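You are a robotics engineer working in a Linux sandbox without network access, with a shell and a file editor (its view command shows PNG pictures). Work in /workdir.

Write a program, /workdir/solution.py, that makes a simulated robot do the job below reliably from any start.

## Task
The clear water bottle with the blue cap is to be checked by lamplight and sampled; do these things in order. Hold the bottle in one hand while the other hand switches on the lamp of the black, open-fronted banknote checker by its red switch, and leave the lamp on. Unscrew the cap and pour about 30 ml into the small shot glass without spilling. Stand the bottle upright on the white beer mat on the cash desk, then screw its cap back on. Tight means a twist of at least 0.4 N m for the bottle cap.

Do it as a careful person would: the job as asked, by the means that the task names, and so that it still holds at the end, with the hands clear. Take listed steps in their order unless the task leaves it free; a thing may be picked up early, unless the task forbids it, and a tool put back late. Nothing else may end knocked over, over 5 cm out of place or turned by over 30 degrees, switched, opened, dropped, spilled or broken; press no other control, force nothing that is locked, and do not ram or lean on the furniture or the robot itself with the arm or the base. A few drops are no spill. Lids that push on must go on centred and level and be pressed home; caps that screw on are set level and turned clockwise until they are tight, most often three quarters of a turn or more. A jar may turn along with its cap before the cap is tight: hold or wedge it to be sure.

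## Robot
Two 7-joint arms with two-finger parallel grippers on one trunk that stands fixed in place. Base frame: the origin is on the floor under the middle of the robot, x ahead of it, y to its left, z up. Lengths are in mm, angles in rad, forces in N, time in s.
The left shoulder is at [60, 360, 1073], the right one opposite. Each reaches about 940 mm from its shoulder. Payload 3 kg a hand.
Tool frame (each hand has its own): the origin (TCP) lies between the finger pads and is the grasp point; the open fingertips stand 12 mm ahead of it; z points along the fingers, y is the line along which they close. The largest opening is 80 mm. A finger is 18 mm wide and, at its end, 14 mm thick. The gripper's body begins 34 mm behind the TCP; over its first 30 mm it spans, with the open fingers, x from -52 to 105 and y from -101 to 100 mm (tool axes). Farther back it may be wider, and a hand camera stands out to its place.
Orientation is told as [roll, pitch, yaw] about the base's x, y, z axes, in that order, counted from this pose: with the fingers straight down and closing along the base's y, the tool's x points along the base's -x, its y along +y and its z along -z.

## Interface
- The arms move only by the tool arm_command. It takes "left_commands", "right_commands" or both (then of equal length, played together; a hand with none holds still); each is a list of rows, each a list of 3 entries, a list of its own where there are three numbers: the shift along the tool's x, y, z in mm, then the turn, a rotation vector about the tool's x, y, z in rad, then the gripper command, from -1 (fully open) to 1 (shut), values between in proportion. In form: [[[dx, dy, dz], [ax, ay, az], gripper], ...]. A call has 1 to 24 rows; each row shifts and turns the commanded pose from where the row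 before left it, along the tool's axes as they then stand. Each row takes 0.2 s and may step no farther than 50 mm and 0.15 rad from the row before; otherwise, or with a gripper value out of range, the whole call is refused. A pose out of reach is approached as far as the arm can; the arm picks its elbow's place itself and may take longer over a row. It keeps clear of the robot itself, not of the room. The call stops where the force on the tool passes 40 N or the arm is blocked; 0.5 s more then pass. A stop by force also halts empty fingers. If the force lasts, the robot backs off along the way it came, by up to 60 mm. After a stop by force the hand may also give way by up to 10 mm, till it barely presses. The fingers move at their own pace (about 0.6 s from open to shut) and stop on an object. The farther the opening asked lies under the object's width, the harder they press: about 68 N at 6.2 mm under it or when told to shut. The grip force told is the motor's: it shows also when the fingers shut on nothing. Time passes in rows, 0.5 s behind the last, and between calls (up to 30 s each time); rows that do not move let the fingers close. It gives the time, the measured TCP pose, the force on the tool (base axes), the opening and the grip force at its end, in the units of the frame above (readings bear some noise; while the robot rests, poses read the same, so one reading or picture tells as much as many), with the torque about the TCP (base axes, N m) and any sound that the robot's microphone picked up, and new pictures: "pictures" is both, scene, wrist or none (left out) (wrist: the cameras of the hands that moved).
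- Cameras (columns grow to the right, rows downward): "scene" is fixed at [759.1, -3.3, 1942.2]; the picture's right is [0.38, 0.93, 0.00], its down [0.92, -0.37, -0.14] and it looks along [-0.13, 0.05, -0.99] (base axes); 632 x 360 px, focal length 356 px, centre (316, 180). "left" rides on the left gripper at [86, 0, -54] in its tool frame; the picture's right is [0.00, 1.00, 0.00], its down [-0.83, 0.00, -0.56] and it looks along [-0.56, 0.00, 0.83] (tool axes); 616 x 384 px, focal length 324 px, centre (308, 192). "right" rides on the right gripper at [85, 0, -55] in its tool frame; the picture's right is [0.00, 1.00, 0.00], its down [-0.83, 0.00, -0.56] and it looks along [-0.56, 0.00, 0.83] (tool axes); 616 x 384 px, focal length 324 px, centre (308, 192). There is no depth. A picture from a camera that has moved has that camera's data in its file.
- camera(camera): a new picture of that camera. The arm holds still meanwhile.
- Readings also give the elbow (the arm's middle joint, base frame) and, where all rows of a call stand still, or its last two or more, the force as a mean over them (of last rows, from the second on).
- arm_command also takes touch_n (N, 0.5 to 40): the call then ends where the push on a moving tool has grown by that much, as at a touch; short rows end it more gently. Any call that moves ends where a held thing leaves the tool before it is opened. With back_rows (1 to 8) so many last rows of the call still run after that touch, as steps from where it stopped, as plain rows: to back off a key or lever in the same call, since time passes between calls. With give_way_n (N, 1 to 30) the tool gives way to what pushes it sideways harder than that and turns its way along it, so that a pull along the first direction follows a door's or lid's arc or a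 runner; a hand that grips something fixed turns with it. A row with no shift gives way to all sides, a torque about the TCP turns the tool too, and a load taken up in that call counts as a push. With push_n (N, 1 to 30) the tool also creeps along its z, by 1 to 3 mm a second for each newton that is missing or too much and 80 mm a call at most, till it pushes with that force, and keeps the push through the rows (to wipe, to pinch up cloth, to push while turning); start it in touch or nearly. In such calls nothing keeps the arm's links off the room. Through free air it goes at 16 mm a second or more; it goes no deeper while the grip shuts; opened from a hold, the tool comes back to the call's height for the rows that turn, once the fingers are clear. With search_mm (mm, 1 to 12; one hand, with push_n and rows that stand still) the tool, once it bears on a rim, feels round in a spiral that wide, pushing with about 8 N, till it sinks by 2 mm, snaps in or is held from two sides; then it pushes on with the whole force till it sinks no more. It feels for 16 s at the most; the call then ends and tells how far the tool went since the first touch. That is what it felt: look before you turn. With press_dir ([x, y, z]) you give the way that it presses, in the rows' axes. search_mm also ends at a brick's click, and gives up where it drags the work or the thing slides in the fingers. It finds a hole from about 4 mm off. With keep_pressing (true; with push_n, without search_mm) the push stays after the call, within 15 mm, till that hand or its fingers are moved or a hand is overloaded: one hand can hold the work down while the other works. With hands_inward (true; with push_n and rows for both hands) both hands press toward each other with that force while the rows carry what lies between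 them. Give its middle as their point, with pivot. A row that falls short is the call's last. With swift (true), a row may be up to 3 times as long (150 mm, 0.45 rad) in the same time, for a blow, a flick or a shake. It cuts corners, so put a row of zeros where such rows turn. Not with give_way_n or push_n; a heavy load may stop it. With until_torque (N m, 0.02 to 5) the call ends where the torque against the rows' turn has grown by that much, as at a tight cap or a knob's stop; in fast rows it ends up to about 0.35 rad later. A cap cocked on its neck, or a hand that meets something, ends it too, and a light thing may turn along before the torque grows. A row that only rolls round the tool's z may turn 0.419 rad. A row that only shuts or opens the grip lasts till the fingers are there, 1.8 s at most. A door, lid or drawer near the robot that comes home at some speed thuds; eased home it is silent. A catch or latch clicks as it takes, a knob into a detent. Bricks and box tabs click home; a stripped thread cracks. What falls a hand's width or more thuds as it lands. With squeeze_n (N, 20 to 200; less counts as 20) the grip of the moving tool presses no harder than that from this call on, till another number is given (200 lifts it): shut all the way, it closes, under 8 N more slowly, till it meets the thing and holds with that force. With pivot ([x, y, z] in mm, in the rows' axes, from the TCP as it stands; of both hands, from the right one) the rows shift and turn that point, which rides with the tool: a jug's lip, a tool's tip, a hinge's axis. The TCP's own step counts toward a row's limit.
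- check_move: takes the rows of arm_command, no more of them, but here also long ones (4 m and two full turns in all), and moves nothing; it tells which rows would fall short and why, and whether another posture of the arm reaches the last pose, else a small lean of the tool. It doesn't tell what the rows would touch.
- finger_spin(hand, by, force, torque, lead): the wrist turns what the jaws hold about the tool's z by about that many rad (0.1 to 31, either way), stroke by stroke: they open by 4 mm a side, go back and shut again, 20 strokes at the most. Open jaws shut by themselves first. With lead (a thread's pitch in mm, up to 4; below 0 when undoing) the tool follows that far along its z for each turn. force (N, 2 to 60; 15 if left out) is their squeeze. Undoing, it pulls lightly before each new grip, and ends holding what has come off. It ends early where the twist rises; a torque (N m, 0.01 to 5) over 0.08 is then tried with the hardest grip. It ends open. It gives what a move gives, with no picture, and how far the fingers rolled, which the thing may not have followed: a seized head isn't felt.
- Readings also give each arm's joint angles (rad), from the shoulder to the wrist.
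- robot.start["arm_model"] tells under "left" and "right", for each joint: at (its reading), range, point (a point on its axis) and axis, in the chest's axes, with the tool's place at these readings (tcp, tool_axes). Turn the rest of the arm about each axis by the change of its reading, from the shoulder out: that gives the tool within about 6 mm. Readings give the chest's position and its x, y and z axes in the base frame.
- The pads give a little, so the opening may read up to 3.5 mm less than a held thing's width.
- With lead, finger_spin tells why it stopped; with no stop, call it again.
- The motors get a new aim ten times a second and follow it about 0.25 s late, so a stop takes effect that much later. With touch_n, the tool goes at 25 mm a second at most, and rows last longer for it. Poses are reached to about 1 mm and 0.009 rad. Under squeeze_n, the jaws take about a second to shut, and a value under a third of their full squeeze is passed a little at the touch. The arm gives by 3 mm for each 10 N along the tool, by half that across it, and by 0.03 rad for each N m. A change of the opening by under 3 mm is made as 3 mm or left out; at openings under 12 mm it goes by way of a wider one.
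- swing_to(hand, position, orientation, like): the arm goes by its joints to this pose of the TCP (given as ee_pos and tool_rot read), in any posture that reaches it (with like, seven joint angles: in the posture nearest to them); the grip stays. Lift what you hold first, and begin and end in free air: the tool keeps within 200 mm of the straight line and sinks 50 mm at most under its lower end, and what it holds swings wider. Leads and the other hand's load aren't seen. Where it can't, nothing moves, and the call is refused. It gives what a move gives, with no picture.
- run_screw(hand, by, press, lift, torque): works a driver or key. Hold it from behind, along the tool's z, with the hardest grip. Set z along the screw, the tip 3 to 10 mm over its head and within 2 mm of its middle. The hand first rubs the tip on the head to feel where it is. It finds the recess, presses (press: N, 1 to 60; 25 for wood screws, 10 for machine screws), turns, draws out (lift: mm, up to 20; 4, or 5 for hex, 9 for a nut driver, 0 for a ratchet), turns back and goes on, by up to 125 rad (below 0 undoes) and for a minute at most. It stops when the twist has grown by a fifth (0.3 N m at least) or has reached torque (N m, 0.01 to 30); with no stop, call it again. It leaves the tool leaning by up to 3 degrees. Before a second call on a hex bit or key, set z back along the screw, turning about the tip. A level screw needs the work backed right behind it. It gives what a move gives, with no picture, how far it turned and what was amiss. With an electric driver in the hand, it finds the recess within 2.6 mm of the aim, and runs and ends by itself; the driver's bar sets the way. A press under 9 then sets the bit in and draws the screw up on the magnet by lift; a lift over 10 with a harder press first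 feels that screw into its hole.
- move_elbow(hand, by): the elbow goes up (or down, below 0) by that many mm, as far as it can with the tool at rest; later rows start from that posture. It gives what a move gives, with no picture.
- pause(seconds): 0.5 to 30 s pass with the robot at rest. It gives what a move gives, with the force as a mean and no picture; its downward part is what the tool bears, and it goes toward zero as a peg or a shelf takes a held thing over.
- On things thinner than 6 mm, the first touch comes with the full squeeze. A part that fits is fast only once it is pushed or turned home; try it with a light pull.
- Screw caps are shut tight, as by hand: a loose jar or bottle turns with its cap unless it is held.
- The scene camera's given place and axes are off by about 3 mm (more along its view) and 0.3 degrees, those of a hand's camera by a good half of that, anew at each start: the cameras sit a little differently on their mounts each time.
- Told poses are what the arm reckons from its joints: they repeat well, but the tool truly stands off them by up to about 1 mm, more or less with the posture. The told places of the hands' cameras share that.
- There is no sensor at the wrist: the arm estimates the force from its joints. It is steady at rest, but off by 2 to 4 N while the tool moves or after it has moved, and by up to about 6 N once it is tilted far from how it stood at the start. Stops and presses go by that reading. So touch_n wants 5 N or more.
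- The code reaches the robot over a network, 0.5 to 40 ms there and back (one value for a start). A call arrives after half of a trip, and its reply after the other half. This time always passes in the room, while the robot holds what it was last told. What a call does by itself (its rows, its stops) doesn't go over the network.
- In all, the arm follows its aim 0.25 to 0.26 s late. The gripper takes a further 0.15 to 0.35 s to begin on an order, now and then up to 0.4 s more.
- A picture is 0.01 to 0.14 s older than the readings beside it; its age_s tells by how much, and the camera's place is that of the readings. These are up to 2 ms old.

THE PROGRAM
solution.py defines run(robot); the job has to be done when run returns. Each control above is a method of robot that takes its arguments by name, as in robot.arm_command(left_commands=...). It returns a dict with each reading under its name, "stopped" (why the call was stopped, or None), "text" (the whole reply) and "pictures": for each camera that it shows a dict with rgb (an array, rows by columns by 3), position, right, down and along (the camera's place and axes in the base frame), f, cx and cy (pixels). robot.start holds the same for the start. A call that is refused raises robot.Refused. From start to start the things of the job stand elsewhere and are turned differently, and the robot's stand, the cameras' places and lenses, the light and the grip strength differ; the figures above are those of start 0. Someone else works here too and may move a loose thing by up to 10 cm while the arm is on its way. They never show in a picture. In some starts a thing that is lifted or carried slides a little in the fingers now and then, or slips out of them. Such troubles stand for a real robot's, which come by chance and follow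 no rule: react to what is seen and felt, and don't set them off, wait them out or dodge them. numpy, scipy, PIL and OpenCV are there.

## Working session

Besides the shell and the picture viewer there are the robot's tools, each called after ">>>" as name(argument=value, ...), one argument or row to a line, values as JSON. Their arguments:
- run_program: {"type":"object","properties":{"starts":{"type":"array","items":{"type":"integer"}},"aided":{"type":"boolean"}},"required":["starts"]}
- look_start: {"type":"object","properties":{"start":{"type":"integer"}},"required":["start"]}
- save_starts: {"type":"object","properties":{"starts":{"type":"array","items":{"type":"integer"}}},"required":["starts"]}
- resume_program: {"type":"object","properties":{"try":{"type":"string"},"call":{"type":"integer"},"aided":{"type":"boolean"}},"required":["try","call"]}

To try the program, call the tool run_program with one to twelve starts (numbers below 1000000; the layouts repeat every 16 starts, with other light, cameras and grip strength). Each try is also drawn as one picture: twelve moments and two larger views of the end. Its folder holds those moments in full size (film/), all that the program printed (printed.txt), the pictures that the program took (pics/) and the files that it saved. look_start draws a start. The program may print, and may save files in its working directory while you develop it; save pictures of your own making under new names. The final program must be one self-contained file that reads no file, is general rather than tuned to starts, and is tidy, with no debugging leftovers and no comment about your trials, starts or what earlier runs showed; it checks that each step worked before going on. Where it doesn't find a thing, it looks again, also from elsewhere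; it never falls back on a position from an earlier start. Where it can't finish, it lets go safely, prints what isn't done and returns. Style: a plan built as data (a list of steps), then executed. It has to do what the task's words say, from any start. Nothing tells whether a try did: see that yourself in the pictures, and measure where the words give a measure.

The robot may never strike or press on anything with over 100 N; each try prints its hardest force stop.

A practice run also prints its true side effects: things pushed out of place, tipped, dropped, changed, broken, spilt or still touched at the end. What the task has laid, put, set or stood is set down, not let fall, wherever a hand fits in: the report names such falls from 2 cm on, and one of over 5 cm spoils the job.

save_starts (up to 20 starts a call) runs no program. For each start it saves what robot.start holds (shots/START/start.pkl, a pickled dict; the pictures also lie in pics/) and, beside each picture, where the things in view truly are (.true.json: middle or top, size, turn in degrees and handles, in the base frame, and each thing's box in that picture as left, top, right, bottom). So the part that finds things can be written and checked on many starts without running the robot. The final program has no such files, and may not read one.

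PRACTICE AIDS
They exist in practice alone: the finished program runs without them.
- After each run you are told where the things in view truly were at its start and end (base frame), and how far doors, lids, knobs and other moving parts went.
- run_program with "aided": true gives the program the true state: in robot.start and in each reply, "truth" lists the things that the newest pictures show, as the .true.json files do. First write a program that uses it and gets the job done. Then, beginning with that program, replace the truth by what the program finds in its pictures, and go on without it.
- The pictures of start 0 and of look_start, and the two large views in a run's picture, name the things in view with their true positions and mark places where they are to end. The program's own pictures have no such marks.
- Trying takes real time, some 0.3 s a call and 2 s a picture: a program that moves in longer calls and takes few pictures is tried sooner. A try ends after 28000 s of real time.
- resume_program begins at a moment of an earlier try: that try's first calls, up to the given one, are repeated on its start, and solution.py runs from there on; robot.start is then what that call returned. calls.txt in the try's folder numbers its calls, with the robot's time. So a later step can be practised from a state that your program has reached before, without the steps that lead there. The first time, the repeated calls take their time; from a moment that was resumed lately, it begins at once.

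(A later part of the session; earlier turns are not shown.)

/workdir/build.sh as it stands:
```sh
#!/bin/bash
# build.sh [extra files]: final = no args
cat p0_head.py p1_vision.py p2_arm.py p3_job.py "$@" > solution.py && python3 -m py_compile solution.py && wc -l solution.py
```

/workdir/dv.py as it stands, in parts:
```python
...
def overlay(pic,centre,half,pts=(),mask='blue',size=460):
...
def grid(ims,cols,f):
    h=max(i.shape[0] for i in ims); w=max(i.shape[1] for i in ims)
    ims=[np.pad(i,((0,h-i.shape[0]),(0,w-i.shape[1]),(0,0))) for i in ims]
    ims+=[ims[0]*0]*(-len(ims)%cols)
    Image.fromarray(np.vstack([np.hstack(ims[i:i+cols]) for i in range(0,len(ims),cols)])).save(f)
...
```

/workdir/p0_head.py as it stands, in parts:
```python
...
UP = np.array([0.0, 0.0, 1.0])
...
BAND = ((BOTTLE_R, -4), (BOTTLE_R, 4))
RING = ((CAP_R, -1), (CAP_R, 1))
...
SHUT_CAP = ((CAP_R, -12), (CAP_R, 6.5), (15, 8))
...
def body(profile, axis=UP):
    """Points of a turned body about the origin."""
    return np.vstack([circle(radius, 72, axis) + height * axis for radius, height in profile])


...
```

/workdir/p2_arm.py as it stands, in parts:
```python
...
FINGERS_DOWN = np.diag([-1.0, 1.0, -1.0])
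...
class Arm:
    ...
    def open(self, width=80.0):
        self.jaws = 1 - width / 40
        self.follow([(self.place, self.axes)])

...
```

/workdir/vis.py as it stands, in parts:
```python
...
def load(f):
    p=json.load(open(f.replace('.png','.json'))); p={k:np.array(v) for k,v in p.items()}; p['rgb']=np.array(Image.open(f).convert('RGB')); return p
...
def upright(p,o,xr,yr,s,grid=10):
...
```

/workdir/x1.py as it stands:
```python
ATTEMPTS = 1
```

```bash
cd /workdir; cut -c1-260 runs/010_start0/log.txt | sed -n '26,400p' | grep -v "true bottle cap\|^[0-9]* [a-z_:0-9/]* look"
```

```text
10 t11.4 hold_bottle:531 arm_c l [ 647.8  158.8 1018.5] F [-0.7 -0.2 -0.8] Tz -0.47 w 68.8 80.0 q [ 0.2  0.2 -0.1  2.3  2.1  1.2  0.5] 
11 t12.8 hold_bottle:534 arm_c l [ 648.4  159.  1041.7] F [-0.3 -0.3 -6. ] Tz -0.45 w 68.8 80.0 q [ 0.2  0.2 -0.1  2.3  2.1  1.2  0.6] 
12 t15.3 light_lamp:562 swing r [ 853.4 -104.6 1131.3] F [-1.8 -0.9  1.9] Tz 0.07 w 68.8 80.0 q [ 0.8  0.7 -0.6  1.4  0.8  0.4 -0.6] 
13 t18.8 light_lamp:563 arm_c r [ 853.7 -104.5 1130.9] F [-2.6  0.   0.5] Tz -0.07 w 68.8 0.0 q [ 0.8  0.7 -0.6  1.4  0.8  0.4 -0.6] 
14 t20.8 light_lamp:564/carry:549 arm_c l [ 757.3   53.7 1041.1] F [-2.1 -1.5 -4.6] Tz -0.18 w 68.8 0.0 q [ 0.2  0.6 -0.   1.7  2.   1.1  0.8] 
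   true water bottle [758.0, 51.0, 1042.0] tilt 1 yaw 73.0 in hand [0.9 0.3 2.8]
    lamp_glows  0.0 
    find_lever  [ 970.2  -98.3 1021. ] err [11.2  1.7  0. ]
16 t22.6 light_lamp:574 arm_c r [ 911.4 -103.8  996.6] F [-2.3 -2.5  0.8] Tz 0.23 w 68.8 0.0 q [ 0.6  1.  -0.4  1.1  0.9  0.3 -0.6] 
17 t24.1 light_lamp:575 arm_c r [ 951.4 -103.4  996.5] F [-1.6 -1.3  1.9] Tz 0.03 w 68.8 0.0 q [ 0.5  1.2 -0.5  0.7  0.8  0.4 -0.4] 
18 t25.1 light_lamp:576 arm_c r [ 951.4 -103.5 1003.3] F [-3.1 -2.1 -2.5] Tz -0.21 w 68.8 0.0 q [ 0.5  1.2 -0.5  0.7  0.8  0.4 -0.4] 
19 t27.0 light_lamp:577 arm_c r [ 948.4 -103.4 1021.7] F [-0.5 -2.3 -2. ] Tz 0.03 w 68.8 0.0 q [ 0.5  1.2 -0.5  0.7  0.8  0.5 -0.4] ['heard: click']
20 t28.5 light_lamp:578 arm_c r [ 910.9 -103.7 1017.8] F [-0.1 -0.8 -0.1] Tz 0.04 w 68.8 0.0 q [ 0.6  1.  -0.5  1.1  0.9  0.3 -0.6] 
21 t30.0 light_lamp:579 arm_c r [ 853.  -105.5 1131.7] F [-0.6 -1.1  0.1] Tz -0.17 w 68.8 0.0 q [ 0.8  0.6 -0.6  1.4  0.8  0.4 -0.6] 
   !! MOVED note checker power switch [959.0, -100.0, 1021.0] -> [959.0, -100.0, 1033.0] 25.0
   true water bottle [758.0, 51.0, 1042.0] tilt 1 yaw 73.0 in hand [ 0.3 -0.1  3. ]
    lamp_glows  1.0 
23 t33.6 light_lamp:582 arm_c r [ 480.4 -200.1 1281.2] F [ 0.7 -0.9 -0.1] Tz -0.05 w 68.8 0.0 q [ 1.3 -0.5 -0.7  1.9 -0.3  1.6  0.3] 
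24 t35.8 unscrew:600 swing r [ 480.5 -200.2 1279.9] F [-0.2 -0.6  1.3] Tz -0.14 w 68.8 0.0 q [ 0.4 -0.3 -0.1  1.9 -0.   1.6 -0.1] 
25 t36.9 unscrew:601/carry:549 arm_c l [ 699.9   55.6 1042. ] F [ 1.4 -0.5 -5.6] Tz -0.51 w 68.8 0.0 q [0.2 0.4 0.  1.9 2.  1.2 0.7] 
26 t38.7 unscrew:601/carry:549 arm_c l [ 600.7    4.  1041.1] F [-0.3  0.7 -6.7] Tz -0.34 w 68.8 0.0 q [0.2 0.3 0.1 2.1 1.9 1.3 0.7] 
27 t40.0 unscrew:602 arm_c r [ 480.5 -200.4 1279.9] F [-0.3 -1.2  1.9] Tz -0.16 w 68.8 55.9 q [ 0.4 -0.3 -0.1  1.9 -0.   1.6 -0.1] 
28 t42.4 unscrew:604 arm_c r [ 600.2    1.3 1219. ] F [ 0.3 -2.2 -0.1] Tz -0.13 w 68.8 55.9 q [ 0.5  0.3  0.1  1.3 -0.   1.6  0.1] 
29 t43.9 unscrew:605/sight_from_above:590 arm_c r [ 600.7    1.1 1219.8] F [ 1.3 -1.7  0.1] Tz -0.1 w 68.8 55.9 q [ 0.4  0.3  0.2  1.3 -0.1  1.6 -1.4] 
   true water bottle [601.0, 1.0, 1042.0] tilt 0 yaw 58.0 in hand [0.9 0.2 3.1]
    fit_blue SHUT None 
    !! FALLBACK
31 t46.5 unscrew:605/sight_from_above:590 arm_c r [ 600.5    1.1 1219.3] F [ 0.7 -0.7 -0.1] Tz -0.14 w 68.8 55.9 q [ 0.6  0.3 -0.1  1.3  0.   1.6  1.7] 
   true water bottle [601.0, 1.0, 1042.0] tilt 0 yaw 58.0 in hand [0.9 0.2 3.2]
    fit_blue SHUT None 
    !! FALLBACK
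    meeting_point  [ 601.8    1.3 1155.5] 
33 t47.5 unscrew:607 arm_c r [ 601.1    1.  1185. ] F [0.4 0.  0.9] Tz -0.01 w 68.8 55.9 q [ 0.6  0.3 -0.1  1.4  0.   1.5  1.7] 
34 t48.9 unscrew:608 arm_c r [ 601.4    1.2 1160.9] F [ 1.3 -0.5  1.2] Tz 0.11 w 68.8 55.9 q [ 0.6  0.3 -0.1  1.4  0.   1.4  1.7] 
35 t50.6 unscrew:609 arm_c r [ 601.6    1.2 1160.9] F [ 1.1 -0.4  1.4] Tz 0.11 w 68.8 31.5 q [ 0.6  0.3 -0.1  1.4  0.   1.4  1.7] 
36 t54.2 unscrew:612 arm_c r [ 601.6    0.6 1163. ] F [ 0.7 -1.4  0.9] Tz -0.07 w 68.8 31.5 q [ 0.4  0.3  0.2  1.4 -0.1  1.4 -1.4] 
37 t61.7 unscrew:614 finge r [ 602.9    0.1 1168.4] F [ 1.3 -1.6 -1.8] Tz -0.25 w 68.8 31.7 q [ 0.2  0.3  0.4  1.4 -0.1  1.4 -3.3] ['fingers rolled: -1.92', 'strokes: 2', 'stopped: it has come off its thread and is still held']
38 t62.9 unscrew:617 arm_c r [ 602.7    0.1 1168.6] F [ 1.4 -2.  -0.6] Tz -0.15 w 68.8 31.7 q [ 0.2  0.3  0.4  1.4 -0.1  1.4 -3.3] 
39 t64.3 unscrew:618 arm_c r [ 602.4    0.3 1184.8] F [ 1.8 -0.9 -1.6] Tz -0.16 w 68.8 31.7 q [ 0.2  0.3  0.4  1.4 -0.1  1.5 -3.3] 
40 t65.5 unscrew:621 arm_c r [ 601.9    1.6 1210.6] F [ 0.3 -1.4 -1.3] Tz -0.28 w 68.8 31.7 q [ 0.3  0.3  0.4  1.3 -0.1  1.6 -3.3] 
   true water bottle [601.0, 1.0, 1042.0] tilt 0 yaw 57.0 in hand [0.8 0.2 3. ]
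    fit_blue RING [ 602.7    1.2 1144.6] err [1.7 0.2 0.6]
42 t68.4 pour:649 arm_c r [ 601.7    1.6 1210.9] F [ 1.8 -0.7 -0.1] Tz -0.01 w 68.8 31.7 q [ 0.5  0.3  0.1  1.3 -0.   1.5  0.1] 
43 t70.7 pour:650 arm_c r [ 481.  -200.5 1211. ] F [0.7 1.3 0. ] Tz 0.01 w 68.8 31.7 q [ 0.4 -0.3 -0.1  2.1 -0.   1.4 -0.1] 
44 t71.8 pour:651 swing r [ 479.7 -200.4 1279.5] F [-0.3  0.  -1.3] Tz -0.16 w 68.8 31.7 q [ 0.4 -0.3 -0.   1.9 -0.   1.6 -0.1] 
45 t74.4 pour:652/watch_glass:641 arm_c r [ 610.  -163.4 1060.2] F [ 0.  -1.8  0.5] Tz -0.14 w 68.8 31.7 q [ 0.4  0.  -0.1  2.2  0.1  0.7 -0.2] 
46 pour:652/watch_glass:642/seek:468/fresh_views:462/<genexpr>:462 look right
   true water bottle [601.0, 1.0, 1042.0] tilt 0 yaw 57.0 in hand [ 0.7 -0.   3. ]
    find_glass  [ 679. -129.  900.] err [1. 0. 0.]
47 t76.9 pour:652/watch_glass:645 arm_c r [ 616.9 -158.9 1087.7] F [-1.5 -0.9  0.2] Tz 0.02 w 68.8 31.7 q [ 0.7 -0.  -0.2  2.3  1.7 -0.  -1.6] 
48 t78.2 pour:652/watch_glass:646 arm_c r [ 617.2 -158.4  997.9] F [-1.3 -0.8  1.2] Tz -0.01 w 68.8 31.7 q [ 0.8  0.1 -0.4  2.2  2.4  0.1 -2.4] 
49 t80.4 pour:653/carry:549 arm_c l [ 709.4  -18.8 1040.5] F [-3.4  1.4 -5.9] Tz -0.01 w 68.8 31.7 q [0.2 0.6 0.1 1.7 1.8 1.2 0.8] 
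50 t81.3 pour:654 arm_c l [ 707.3  -18.4 1032.7] F [-1.3  1.2 -5.4] Tz -0.22 w 68.8 31.7 q [0.2 0.6 0.1 1.7 1.8 1.2 0.8] 
51 t84.9 pour:655/tilt_to:636 arm_c l [ 709.6   -9.2 1032.9] F [-1.4  0.2 -5.4] Tz -0.05 w 68.8 31.7 q [ 0.4  0.5 -0.1  1.7  1.3  0.9  1. ] 
52 t89.5 pour:656/tilt_to:636 arm_c l [707.3 -20.6 996.1] F [-1.7  0.3 -4.9] Tz -0.17 w 68.8 31.7 q [ 0.7  0.5 -0.3  1.7  0.7  0.6  1.4] 
   true water bottle [708.0, -22.0, 994.0] tilt 66 yaw 38.0 in hand [ 0.2 -0.1  2.6]
    fit_blue RING None 
    !! FALLBACK
    find_glass  [ 677.5 -129.5  900. ] err [-0.5 -0.5  0. ]
   true water bottle [708.0, -22.0, 994.0] tilt 66 yaw 38.0 in hand [ 0.2 -0.1  2.6]
    water_in_glass  0.0 
55 t90.7 pour:670/tilt_to:636 arm_c l [706.7 -19.4 994.6] F [-0.6  0.5 -4.8] Tz -0.2 w 68.8 31.7 q [ 0.7  0.5 -0.3  1.7  0.7  0.6  1.4] 
   true water bottle [707.0, -21.0, 993.0] tilt 67 yaw 36.0 in hand [0.7 0.  2.2]
    water_in_glass  0.0 
57 t91.9 pour:670/tilt_to:636 arm_c l [707.9 -19.4 993. ] F [-0.8 -0.9 -5.3] Tz -0.15 w 68.8 31.7 q [ 0.8  0.5 -0.3  1.7  0.7  0.6  1.4] 
   true water bottle [708.0, -21.0, 991.0] tilt 68 yaw 36.0 in hand [0.7 0.4 2.5]
    water_in_glass  0.0 
59 t93.1 pour:670/tilt_to:636 arm_c l [707.9 -17.9 991.5] F [-0.5 -1.  -5. ] Tz -0.04 w 68.8 31.7 q [ 0.8  0.5 -0.3  1.7  0.7  0.6  1.4] 
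   true water bottle [709.0, -19.0, 989.0] tilt 69 yaw 34.0 in hand [-0.2 -0.4  2.9]
    water_in_glass  0.0 
61 t94.3 pour:670/tilt_to:636 arm_c l [707.8 -17.  990.1] F [-0.1 -1.1 -5.7] Tz -0.15 w 68.8 31.7 q [ 0.8  0.6 -0.3  1.7  0.7  0.6  1.4] 
   true water bottle [709.0, -19.0, 988.0] tilt 70 yaw 32.0 in hand [ 0.8 -0.7  2.9]
    water_in_glass  0.0 
63 t95.5 pour:670/tilt_to:636 arm_c l [708.4 -17.1 988.5] F [-0.1 -1.7 -4.9] Tz -0.16 w 68.8 31.7 q [ 0.8  0.6 -0.3  1.7  0.7  0.6  1.4] 
   true water bottle [709.0, -19.0, 986.0] tilt 71 yaw 32.0 in hand [0.8 0.  3.1]
    water_in_glass  0.0 
65 t96.7 pour:670/tilt_to:636 arm_c l [708.5 -16.4 986. ] F [ 0.5  0.  -4.7] Tz -0.29 w 68.8 31.7 q [ 0.8  0.6 -0.3  1.7  0.7  0.6  1.4] 
   true water bottle [709.0, -18.0, 984.0] tilt 72 yaw 30.0 in hand [ 0.7 -0.   2.5]
    water_in_glass  0.0 
67 t97.9 pour:670/tilt_to:636 arm_c l [708.7 -15.8 985. ] F [ 0.5 -0.5 -3. ] Tz -0.18 w 68.8 31.7 q [ 0.8  0.6 -0.4  1.7  0.6  0.6  1.4] 
   true water bottle [710.0, -17.0, 982.0] tilt 73 yaw 28.0 in hand [-0.1 -0.4  3.5]
    water_in_glass  0.0 
69 t99.1 pour:670/tilt_to:636 arm_c l [708.3 -15.4 982.8] F [ 0.8 -1.  -4.4] Tz -0.21 w 68.8 31.7 q [ 0.8  0.6 -0.4  1.7  0.6  0.6  1.4] 
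   true water bottle [709.0, -17.0, 980.0] tilt 74 yaw 27.0 in hand [0.5 0.  3.3]
    water_in_glass  0.0 
71 t100.3 pour:670/tilt_to:636 arm_c l [708.9 -14.  981.1] F [ 0.3 -0.5 -4.1] Tz -0.1 w 68.8 31.7 q [ 0.8  0.6 -0.4  1.7  0.6  0.6  1.5] 
   true water bottle [710.0, -15.0, 978.0] tilt 75 yaw 25.0 in hand [-0.1 -0.2  3.4]
    water_in_glass  0.0 
73 t101.5 pour:670/tilt_to:636 arm_c l [709.4 -14.1 979.1] F [-0.9 -1.  -4.3] Tz -0.14 w 68.8 31.7 q [ 0.8  0.6 -0.4  1.7  0.6  0.6  1.5] 
   true water bottle [710.0, -15.0, 977.0] tilt 76 yaw 23.0 in hand [ 0.2 -0.   2.4]
    water_in_glass  0.0 
75 t102.7 pour:670/tilt_to:636 arm_c l [709.5 -14.  977.9] F [-1.4  0.4 -4.4] Tz -0.19 w 68.8 31.7 q [ 0.9  0.6 -0.4  1.7  0.6  0.6  1.5] 
   true water bottle [710.0, -15.0, 975.0] tilt 77 yaw 21.0 in hand [0.2 0.3 3.1]
    water_in_glass  0.0 
77 t103.9 pour:670/tilt_to:636 arm_c l [709.6 -13.2 975.2] F [-1.1 -2.  -4.6] Tz -0.04 w 68.8 31.7 q [ 0.9  0.6 -0.4  1.7  0.6  0.6  1.5] 
   true water bottle [711.0, -14.0, 973.0] tilt 78 yaw 19.0 in hand [-0.1 -0.7  2.6]
    water_in_glass  0.0 
79 t105.2 pour:670/tilt_to:636 arm_c l [709.6 -12.7 973.9] F [-0.5 -1.  -3.9] Tz -0.14 w 68.8 31.7 q [ 0.9  0.6 -0.4  1.7  0.5  0.6  1.5] 
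   true water bottle [710.0, -14.0, 971.0] tilt 79 yaw 17.0 in hand [0.6 0.4 3.1]
    water_in_glass  0.7 
81 t106.4 pour:670/tilt_to:636 arm_c l [709.4 -12.8 973.1] F [-0.9 -1.3 -5.9] Tz -0.03 w 68.6 31.7 q [ 0.9  0.6 -0.4  1.7  0.5  0.6  1.5] 
   true water bottle [710.0, -14.0, 970.0] tilt 79 yaw 16.0 in hand [0.4 0.3 3.3]
    water_in_glass  0.0 
83 t107.6 pour:670/tilt_to:636 arm_c l [709.4 -12.3 971.3] F [-0.2 -1.5 -5.3] Tz -0.15 w 68.6 31.7 q [ 0.9  0.6 -0.4  1.7  0.5  0.6  1.5] 
   true water bottle [710.0, -13.0, 969.0] tilt 80 yaw 14.0 in hand [0.1 0.1 2.5]
    water_in_glass  0.0 
85 t108.8 pour:670/tilt_to:636 arm_c l [709.4 -11.9 968.8] F [-1.5 -0.8 -4.4] Tz -0.08 w 68.6 31.7 q [ 0.9  0.6 -0.4  1.7  0.5  0.6  1.5] 
   true water bottle [710.0, -13.0, 966.0] tilt 81 yaw 11.0 in hand [0.5 0.2 3. ]
    water_in_glass  0.0 
87 t110.0 pour:670/tilt_to:636 arm_c l [709.4 -11.4 969.7] F [ 0.9 -2.6 -4.4] Tz -0.09 w 68.6 31.7 q [ 0.9  0.6 -0.5  1.7  0.5  0.6  1.6] 
   true water bottle [710.0, -12.0, 967.0] tilt 82 yaw 9.0 in hand [0.1 0.2 2.8]
    water_in_glass  0.0 
89 t111.3 pour:670/tilt_to:636 arm_c l [709.4 -11.  972.1] F [-0.6 -1.4 -6.1] Tz -0.03 w 68.6 31.7 q [ 0.9  0.6 -0.5  1.6  0.5  0.6  1.6] 
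   true water bottle [710.0, -13.0, 970.0] tilt 83 yaw 6.0 in hand [ 1.5 -0.3  2.5]
    water_in_glass  6.9 
91 t112.4 pour:672 pause r [ 617.2 -158.6  997.7] F [ 0.4 -1.5 -0.1] Tz 0.11 w 68.6 31.7 q [ 0.8  0.1 -0.4  2.2  2.4  0.1 -2.4] 
   true water bottle [710.0, -13.0, 970.0] tilt 83 yaw 5.0 in hand [ 1.1 -0.1  2.6]
    water_in_glass  15.0 
93 t113.5 pour:672 pause r [ 617.2 -158.6  997.7] F [ 0.3 -1.4 -0.1] Tz 0.1 w 68.6 31.7 q [ 0.8  0.1 -0.4  2.2  2.4  0.1 -2.4] 
   true water bottle [710.0, -13.0, 970.0] tilt 83 yaw 5.0 in hand [ 1.1 -0.1  2.7]
    water_in_glass  18.8 
95 t114.6 pour:672 pause r [ 617.2 -158.7  997.7] F [ 0.3 -1.5 -0.1] Tz 0.12 w 68.6 31.7 q [ 0.8  0.1 -0.4  2.2  2.4  0.1 -2.4] 
   true water bottle [710.0, -13.0, 970.0] tilt 83 yaw 5.0 in hand [ 1.1 -0.1  2.7]
    water_in_glass  26.7 
97 t116.2 pour:673/tilt_to:636 arm_c l [709.2 -14.1 980.7] F [-0.7  0.2 -5.7] Tz -0.18 w 68.6 31.7 q [ 0.8  0.6 -0.4  1.7  0.6  0.6  1.5] 
98 t118.2 pour:674 pause r [ 617.2 -158.6  997.7] F [-0.1 -1.5 -0.4] Tz 0.1 w 68.6 31.7 q [ 0.8  0.1 -0.4  2.2  2.4  0.1 -2.4] 
   true water bottle [710.0, -15.0, 978.0] tilt 75 yaw 23.0 in hand [0.1 0.  2.9]
    water_in_glass  30.6 
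100 t121.8 pour:677/tilt_to:636 arm_c l [ 710.5   -9.6 1024.5] F [ 0.4 -0.2 -5. ] Tz -0.27 w 68.6 31.7 q [ 0.5  0.5 -0.1  1.7  1.1  0.8  1.1] 
101 t125.4 pour:678/tilt_to:636 arm_c l [ 707.5  -18.8 1033.4] F [-2.3  0.9 -6. ] Tz -0.03 w 68.6 31.7 q [0.2 0.6 0.1 1.7 1.8 1.2 0.8] 
102 t127.7 stand_on_mat:683 arm_c r [ 616.2 -159.  1201. ] F [-1.1 -2.   0.1] Tz -0.07 w 68.6 31.7 q [ 0.3 -0.2  0.1  2.3  0.5  0.1 -0.6] 
103 t130.4 stand_on_mat:684 arm_c r [ 505.3  -72.4 1177.3] F [ 2.1 -1.6  0.4] Tz -0.07 w 68.6 31.7 q [ 0.2 -0.1  0.3  1.9  0.   1.3 -0.2] 
104 stand_on_mat:685/seek:468/fresh_views:462/<genexpr>:462 look right
   true water bottle [708.0, -21.0, 1034.0] tilt 0 yaw 57.0 in hand [ 0.4 -0.3  2.5]
    find_mat  [614.5  19.5 902. ] err [1.5 0.5 0. ]
105 t132.3 stand_on_mat:686 arm_c r [ 479.4 -199.9 1280.4] F [ 0.7  0.  -0.6] Tz -0.2 w 68.6 31.7 q [ 0.1 -0.3  0.2  1.9  0.1  1.6 -0.2] 
106 t133.2 stand_on_mat:687/carry:549 arm_c l [ 709.1  -16.6 1041.3] F [-1.1  0.8 -7.1] Tz -0.27 w 68.6 31.7 q [0.2 0.6 0.1 1.7 1.8 1.2 0.8] 
107 t134.2 stand_on_mat:687/carry:549 arm_c l [ 702.1  -16.9 1041.6] F [ 0.4  0.9 -4.8] Tz -0.3 w 68.6 31.7 q [0.2 0.6 0.1 1.7 1.8 1.2 0.8] 
108 t136.1 stand_on_mat:687/carry:549 arm_c l [ 617.2   23.9 1041. ] F [-1.8  1.3 -4.6] Tz -0.1 w 68.6 31.7 q [0.2 0.3 0.1 2.1 1.8 1.3 0.7] 
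109 t137.1 stand_on_mat:688 arm_c l [ 617.1   24.3 1031.2] F [-1.7  0.5 -4.3] Tz -0.09 w 68.6 31.7 q [0.2 0.4 0.1 2.1 1.8 1.3 0.7] 
110 t140.0 stand_on_mat:689 arm_c l [ 617.2   24.1 1020.2] F [-1.   0.7 -3.3] Tz -0.17 w 68.6 31.7 q [0.2 0.4 0.1 2.1 1.8 1.3 0.6] ["stopped in row 12 (left hand): the force on the tool changed by as much as was asked; the commanded pose now lies on the row's 
111 t141.2 stand_on_mat:691 arm_c l [ 617.3   24.  1020.4] F [-1.6  0.7 -0.6] Tz -0.11 w 79.6 31.7 q [0.2 0.4 0.1 2.1 1.8 1.3 0.6] 
112 t142.5 stand_on_mat:692 arm_c l [ 617.1   24.1 1020.4] F [-1.8  0.9 -0.9] Tz -0.08 w 68.6 31.7 q [0.2 0.4 0.1 2.1 1.8 1.3 0.6] 
113 t145.1 screw_on:698 arm_c r [ 612.3   21.  1178.3] F [ 1.2 -3.   0.9] Tz -0.11 w 68.6 31.7 q [ 0.3  0.4  0.4  1.3 -0.1  1.5  0.1] 
114 t146.0 screw_on:699/sight_from_above:590 arm_c r [ 612.4   20.7 1178.4] F [ 0.  -1.7 -0.9] Tz -0.1 w 68.6 31.7 q [ 0.3  0.4  0.4  1.3 -0.2  1.5 -0.2] 
   true water bottle [618.0, 21.0, 1021.0] tilt 0 yaw 57.0 in hand [ 0.6 -0.6  3.2]
    fit_blue RING [ 618.1   20.4 1123. ] err [ 0.1 -0.6  0. ]
116 t148.8 screw_on:699/sight_from_above:590 arm_c r [ 612.1   20.3 1178.7] F [ 0.9 -0.2 -0.2] Tz -0.13 w 68.6 31.7 q [ 0.   0.5  0.8  1.3 -0.3  1.5 -3.2] 
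   true water bottle [618.0, 21.0, 1021.0] tilt 0 yaw 57.0 in hand [ 0.6 -0.6  3.2]
    fit_blue RING [ 618.6   21.7 1123. ] err [0.6 0.7 0. ]
    meeting_point  [ 618.4   21.1 1122.1] 
   true water bottle [618.0, 21.0, 1021.0] tilt 0 yaw 57.0 in hand [ 0.6 -0.6  3.2]
    fit_blue LOOSE [ 613.2   20.8 1172.7] err [ 1.2  0.8 -0.3]
119 t150.3 screw_on:702 arm_c r [ 616.3   23.  1159.8] F [-0.8 -1.1 -0.2] Tz 0.07 w 68.6 31.7 q [ 0.   0.5  0.8  1.3 -0.4  1.5 -3.2] 
120 t157.1 screw_on:703 arm_c r [ 618.3   20.5 1142.7] F [ 0.1 -1.2 -0.1] Tz -0.09 w 68.6 31.7 q [ 0.   0.5  0.8  1.3 -0.4  1.4 -3.2] ['the right tool went since the first touch: [2.3, -1.9, -11.4]', 'stopped in row 5 (right hand): it sank and bears again, or 
121 t162.2 screw_on:704 arm_c r [ 617.9   20.3 1139.9] F [1.8 0.1 0.3] Tz -0.41 w 68.6 31.5 q [ 0.4  0.4  0.2  1.4 -0.1  1.4  1. ] ['stopped in row 23 (right hand): the torque grew by the amount asked; the commanded pose is now the measured one']
122 t208.1 screw_on:706 finge r [ 617.6   20.4 1139.4] F [ 0.1  0.3 -0.9] Tz -0.15 w 67.6 49.0 q [ 0.3  0.4  0.3  1.4 -0.1  1.4 -0.4] ['fingers rolled: 7.994', 'strokes: 4']
123 t239.2 screw_on:706 finge r [ 619.1   21.1 1139.3] F [-0.8 -1.6 -0.9] Tz -0.05 w 67.3 49.6 q [ 0.4  0.4  0.3  1.4 -0.1  1.4 -0. ] ['fingers rolled: 3.421', 'strokes: 4', 'stopped: the twist at the wrist rose to the torque asked for']
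124 t240.2 screw_on:708 arm_c r [ 619.2   21.1 1139.2] F [-0.8 -1.6 -0.9] Tz -0.04 w 67.3 56.4 q [ 0.4  0.4  0.3  1.4 -0.1  1.4 -0. ] 
125 t241.5 screw_on:709 arm_c r [ 618.3   21.1 1177.3] F [ 0.6  0.  -0.2] Tz -0.15 w 67.3 56.4 q [ 0.4  0.4  0.3  1.3 -0.1  1.5 -0. ] 
126 t243.1 screw_on:711/sight_from_above:590 arm_c r [ 618.    20.8 1176.5] F [ 0.1 -1.3 -0.3] Tz -0.11 w 67.3 56.4 q [ 0.3  0.4  0.4  1.3 -0.2  1.5 -1.4] 
   true water bottle [618.0, 21.0, 1021.0] tilt 0 yaw 50.0 in hand [ 1.  -0.4  3. ]
    fit_blue SHUT [ 618.1   22.1 1134. ] err [0.1 1.1 0. ]
128 t245.7 screw_on:711/sight_from_above:590 arm_c r [ 618.1   20.9 1177.4] F [ 1.1 -1.1 -1.2] Tz -0.08 w 67.3 56.4 q [ 0.6  0.4  0.1  1.3 -0.   1.5  1.7] 
   true water bottle [618.0, 21.0, 1021.0] tilt 0 yaw 50.0 in hand [ 1.  -0.4  3.1]
    fit_blue SHUT None 
    !! FALLBACK
    meeting_point  [ 618.1   21.5 1134.5] 
130 t248.5 clear_hands:714 arm_c r [ 480.  -200.4 1280.3] F [ 1.9  0.6 -2. ] Tz -0.18 w 67.3 56.4 q [ 0.4 -0.3 -0.   1.9 -0.   1.6  1.4] 
131 t249.7 clear_hands:715 arm_c l [ 617.4   23.8 1020.7] F [-2.4  1.4 -1.7] Tz -0.18 w 80.0 56.4 q [0.2 0.4 0.1 2.1 1.8 1.3 0.7] 
132 t251.6 clear_hands:716 arm_c l [ 607.6  133.8 1020.6] F [ 0.9  0.  -0.7] Tz -0.39 w 80.0 56.4 q [ 0.1  0.3 -0.   2.2  1.7  1.5  0.6] 
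133 t253.8 clear_hands:717 arm_c l [ 608.3  134.5 1229.5] F [-0.8  0.4 -3.3] Tz -0.28 w 80.0 56.4 q [ 0.1 -0.   0.   2.1  1.6  1.4  1.1] 
```

View /workdir/runs/010_start0/film.png

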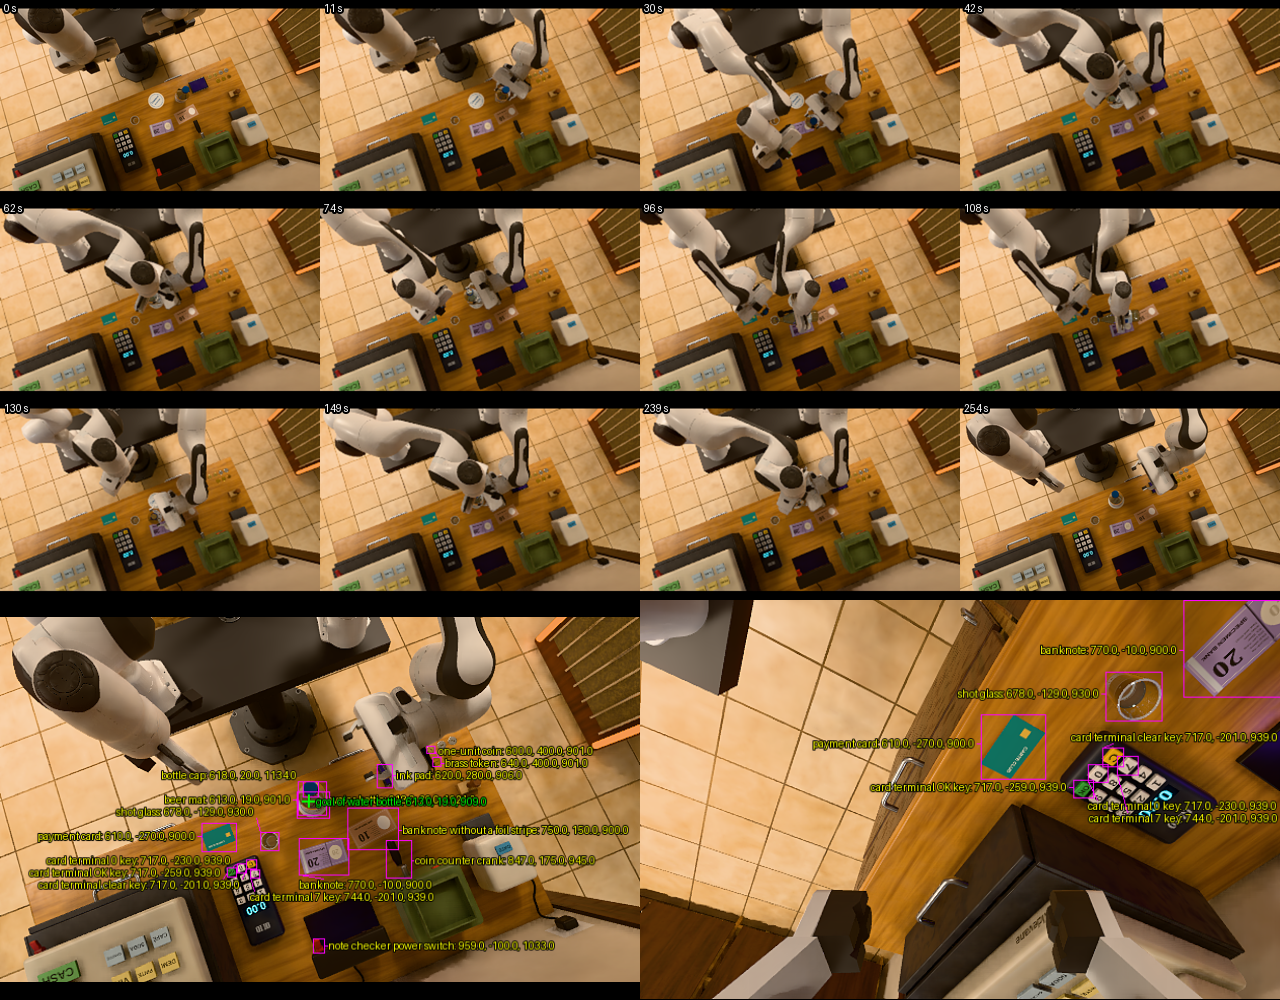

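```bash
cd /workdir
cat >> dv.py <<'E'
def K(run,n):
    f=glob.glob(f'runs/{run:03d}_*/{n:03d}_*.pkl')[0]; d=pickle.load(open(f,'rb')); d['T']={k:np.array(v['centre']) for k,v in d['truth'].items()}; return d
def toolR(r,h): return Rotation.from_euler('xyz',r[h+'_tool_rot']).as_matrix()@FINGERS_DOWN
E
cat > tv5.py <<'E'
from dv import *
ims=[]
d=K(10,8); c=d['T']['water bottle']-[0,0,6]; ims.append(overlay(d['pic'],c,60,c+body(BAND)))
for n in (30,32,127,129):
    d=K(10,n); c=d['T']['bottle cap']; ims.append(overlay(d['pic'],c,30,c+body(SHUT_CAP)))
d=K(10,53); R=toolR(d['readings'],'left'); c=d['T']['water bottle']+102*R[:,0]; ims.append(overlay(d['pic'],c,45,c+body(RING,R[:,0])))
d=K(10,15); c=d['T']['note checker power switch']; ims.append(overlay(d['pic'],c,30,np.array([c,[951,-100,1017],[973,-100,1027]]),'red'))
d=K(10,115); c=d['T']['water bottle']+102*UP; ims.append(overlay(d['pic'],c,30,c+body(RING)))
grid(ims,4,'v/m5.png')
gl=np.array([678,-129,900.]); ims=[]
for n in (53,80,88,90,92,94,96,99):
    d=K(10,n); ims.append(upright(d['pic'],gl,(-32,32),(-10,110),3.6))
grid(ims,8,'v/m4.png')
E
python3 tv5.py
```

```text
(no output)
```

View /workdir/v/m5.png

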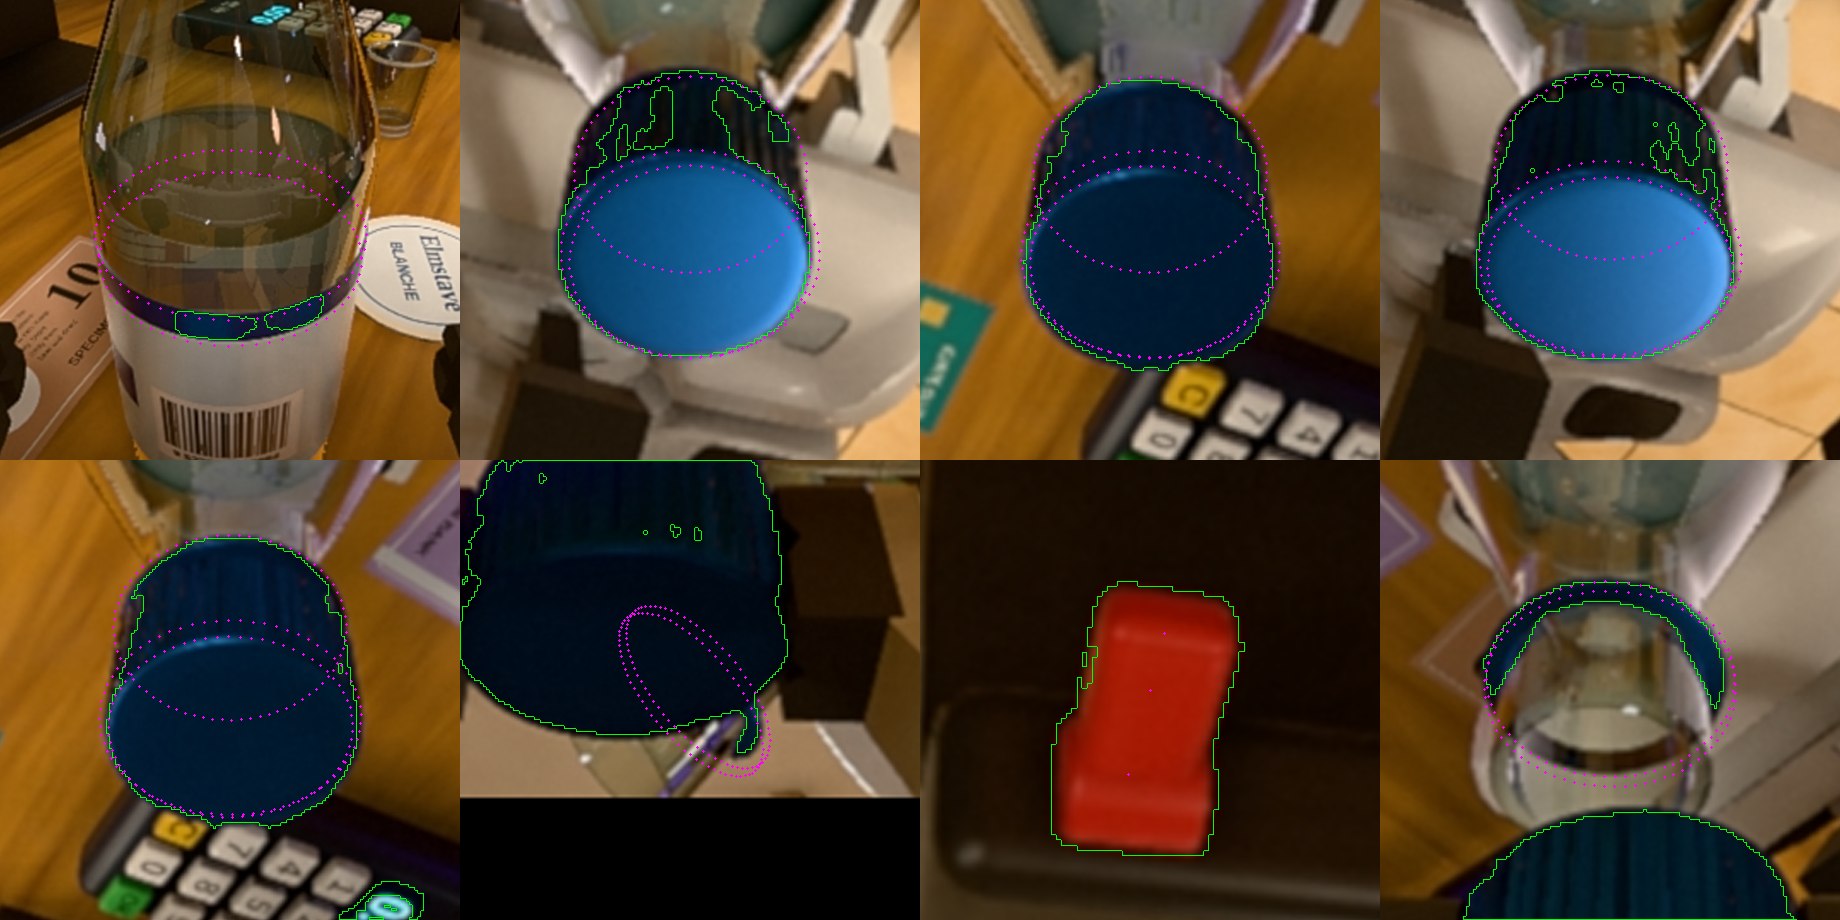

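View /workdir/v/m4.png

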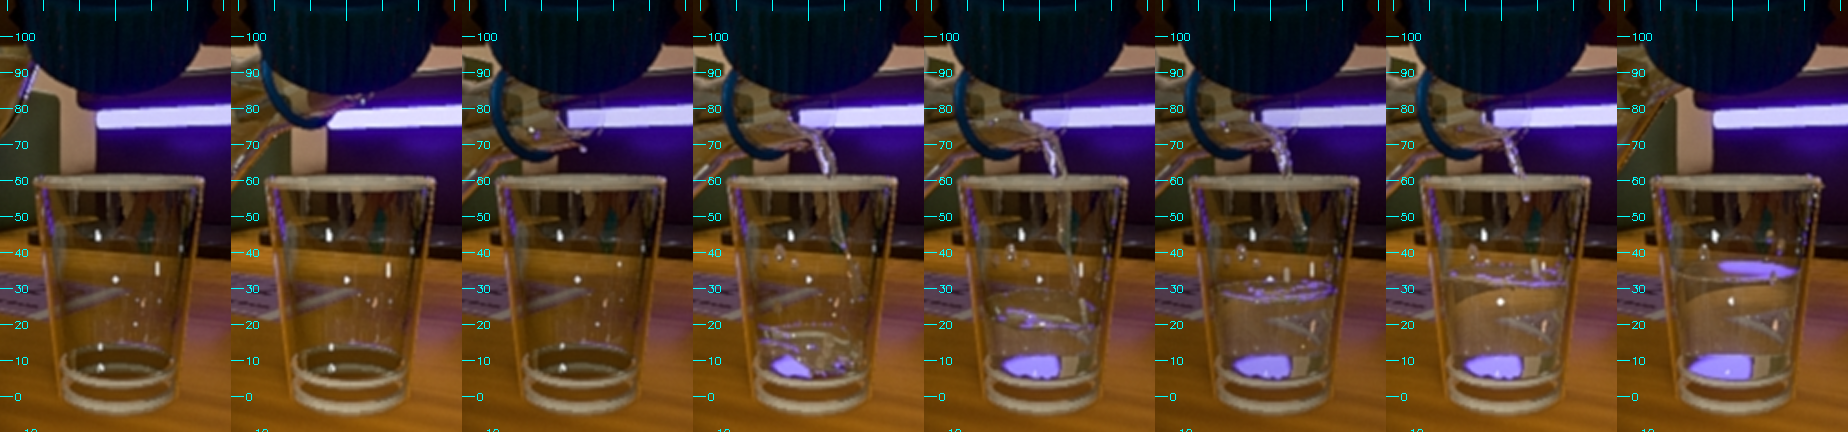

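```bash
cd /workdir && cat > tv6.py <<'E'
from dv import *
gl=np.array([678.5,-129,900.]); a=[];b=[];c=[]
def U(n): return upright(K(10,n)['pic'],gl,(-28,28),(-5,68),4,0).astype(np.float32)
r0=cv2.GaussianBlur(U(53),(0,0),1.2); r1=cv2.GaussianBlur(U(86),(0,0),1.2)
for n in (54,80,88,90,92,94,96,99):
    u=cv2.GaussianBlur(U(n),(0,0),1.2)
    a.append(upright(K(10,n)['pic'],gl,(-28,28),(-5,68),4))
    for r,o in((r0,b),(r1,c)): o.append(np.clip(128+(np.log(u+8)-np.log(r+8))*250,0,255).astype(np.uint8))
grid(a+b+c,8,'v/m4.png')
E
python3 tv6.py
```

```text
(no output)
```

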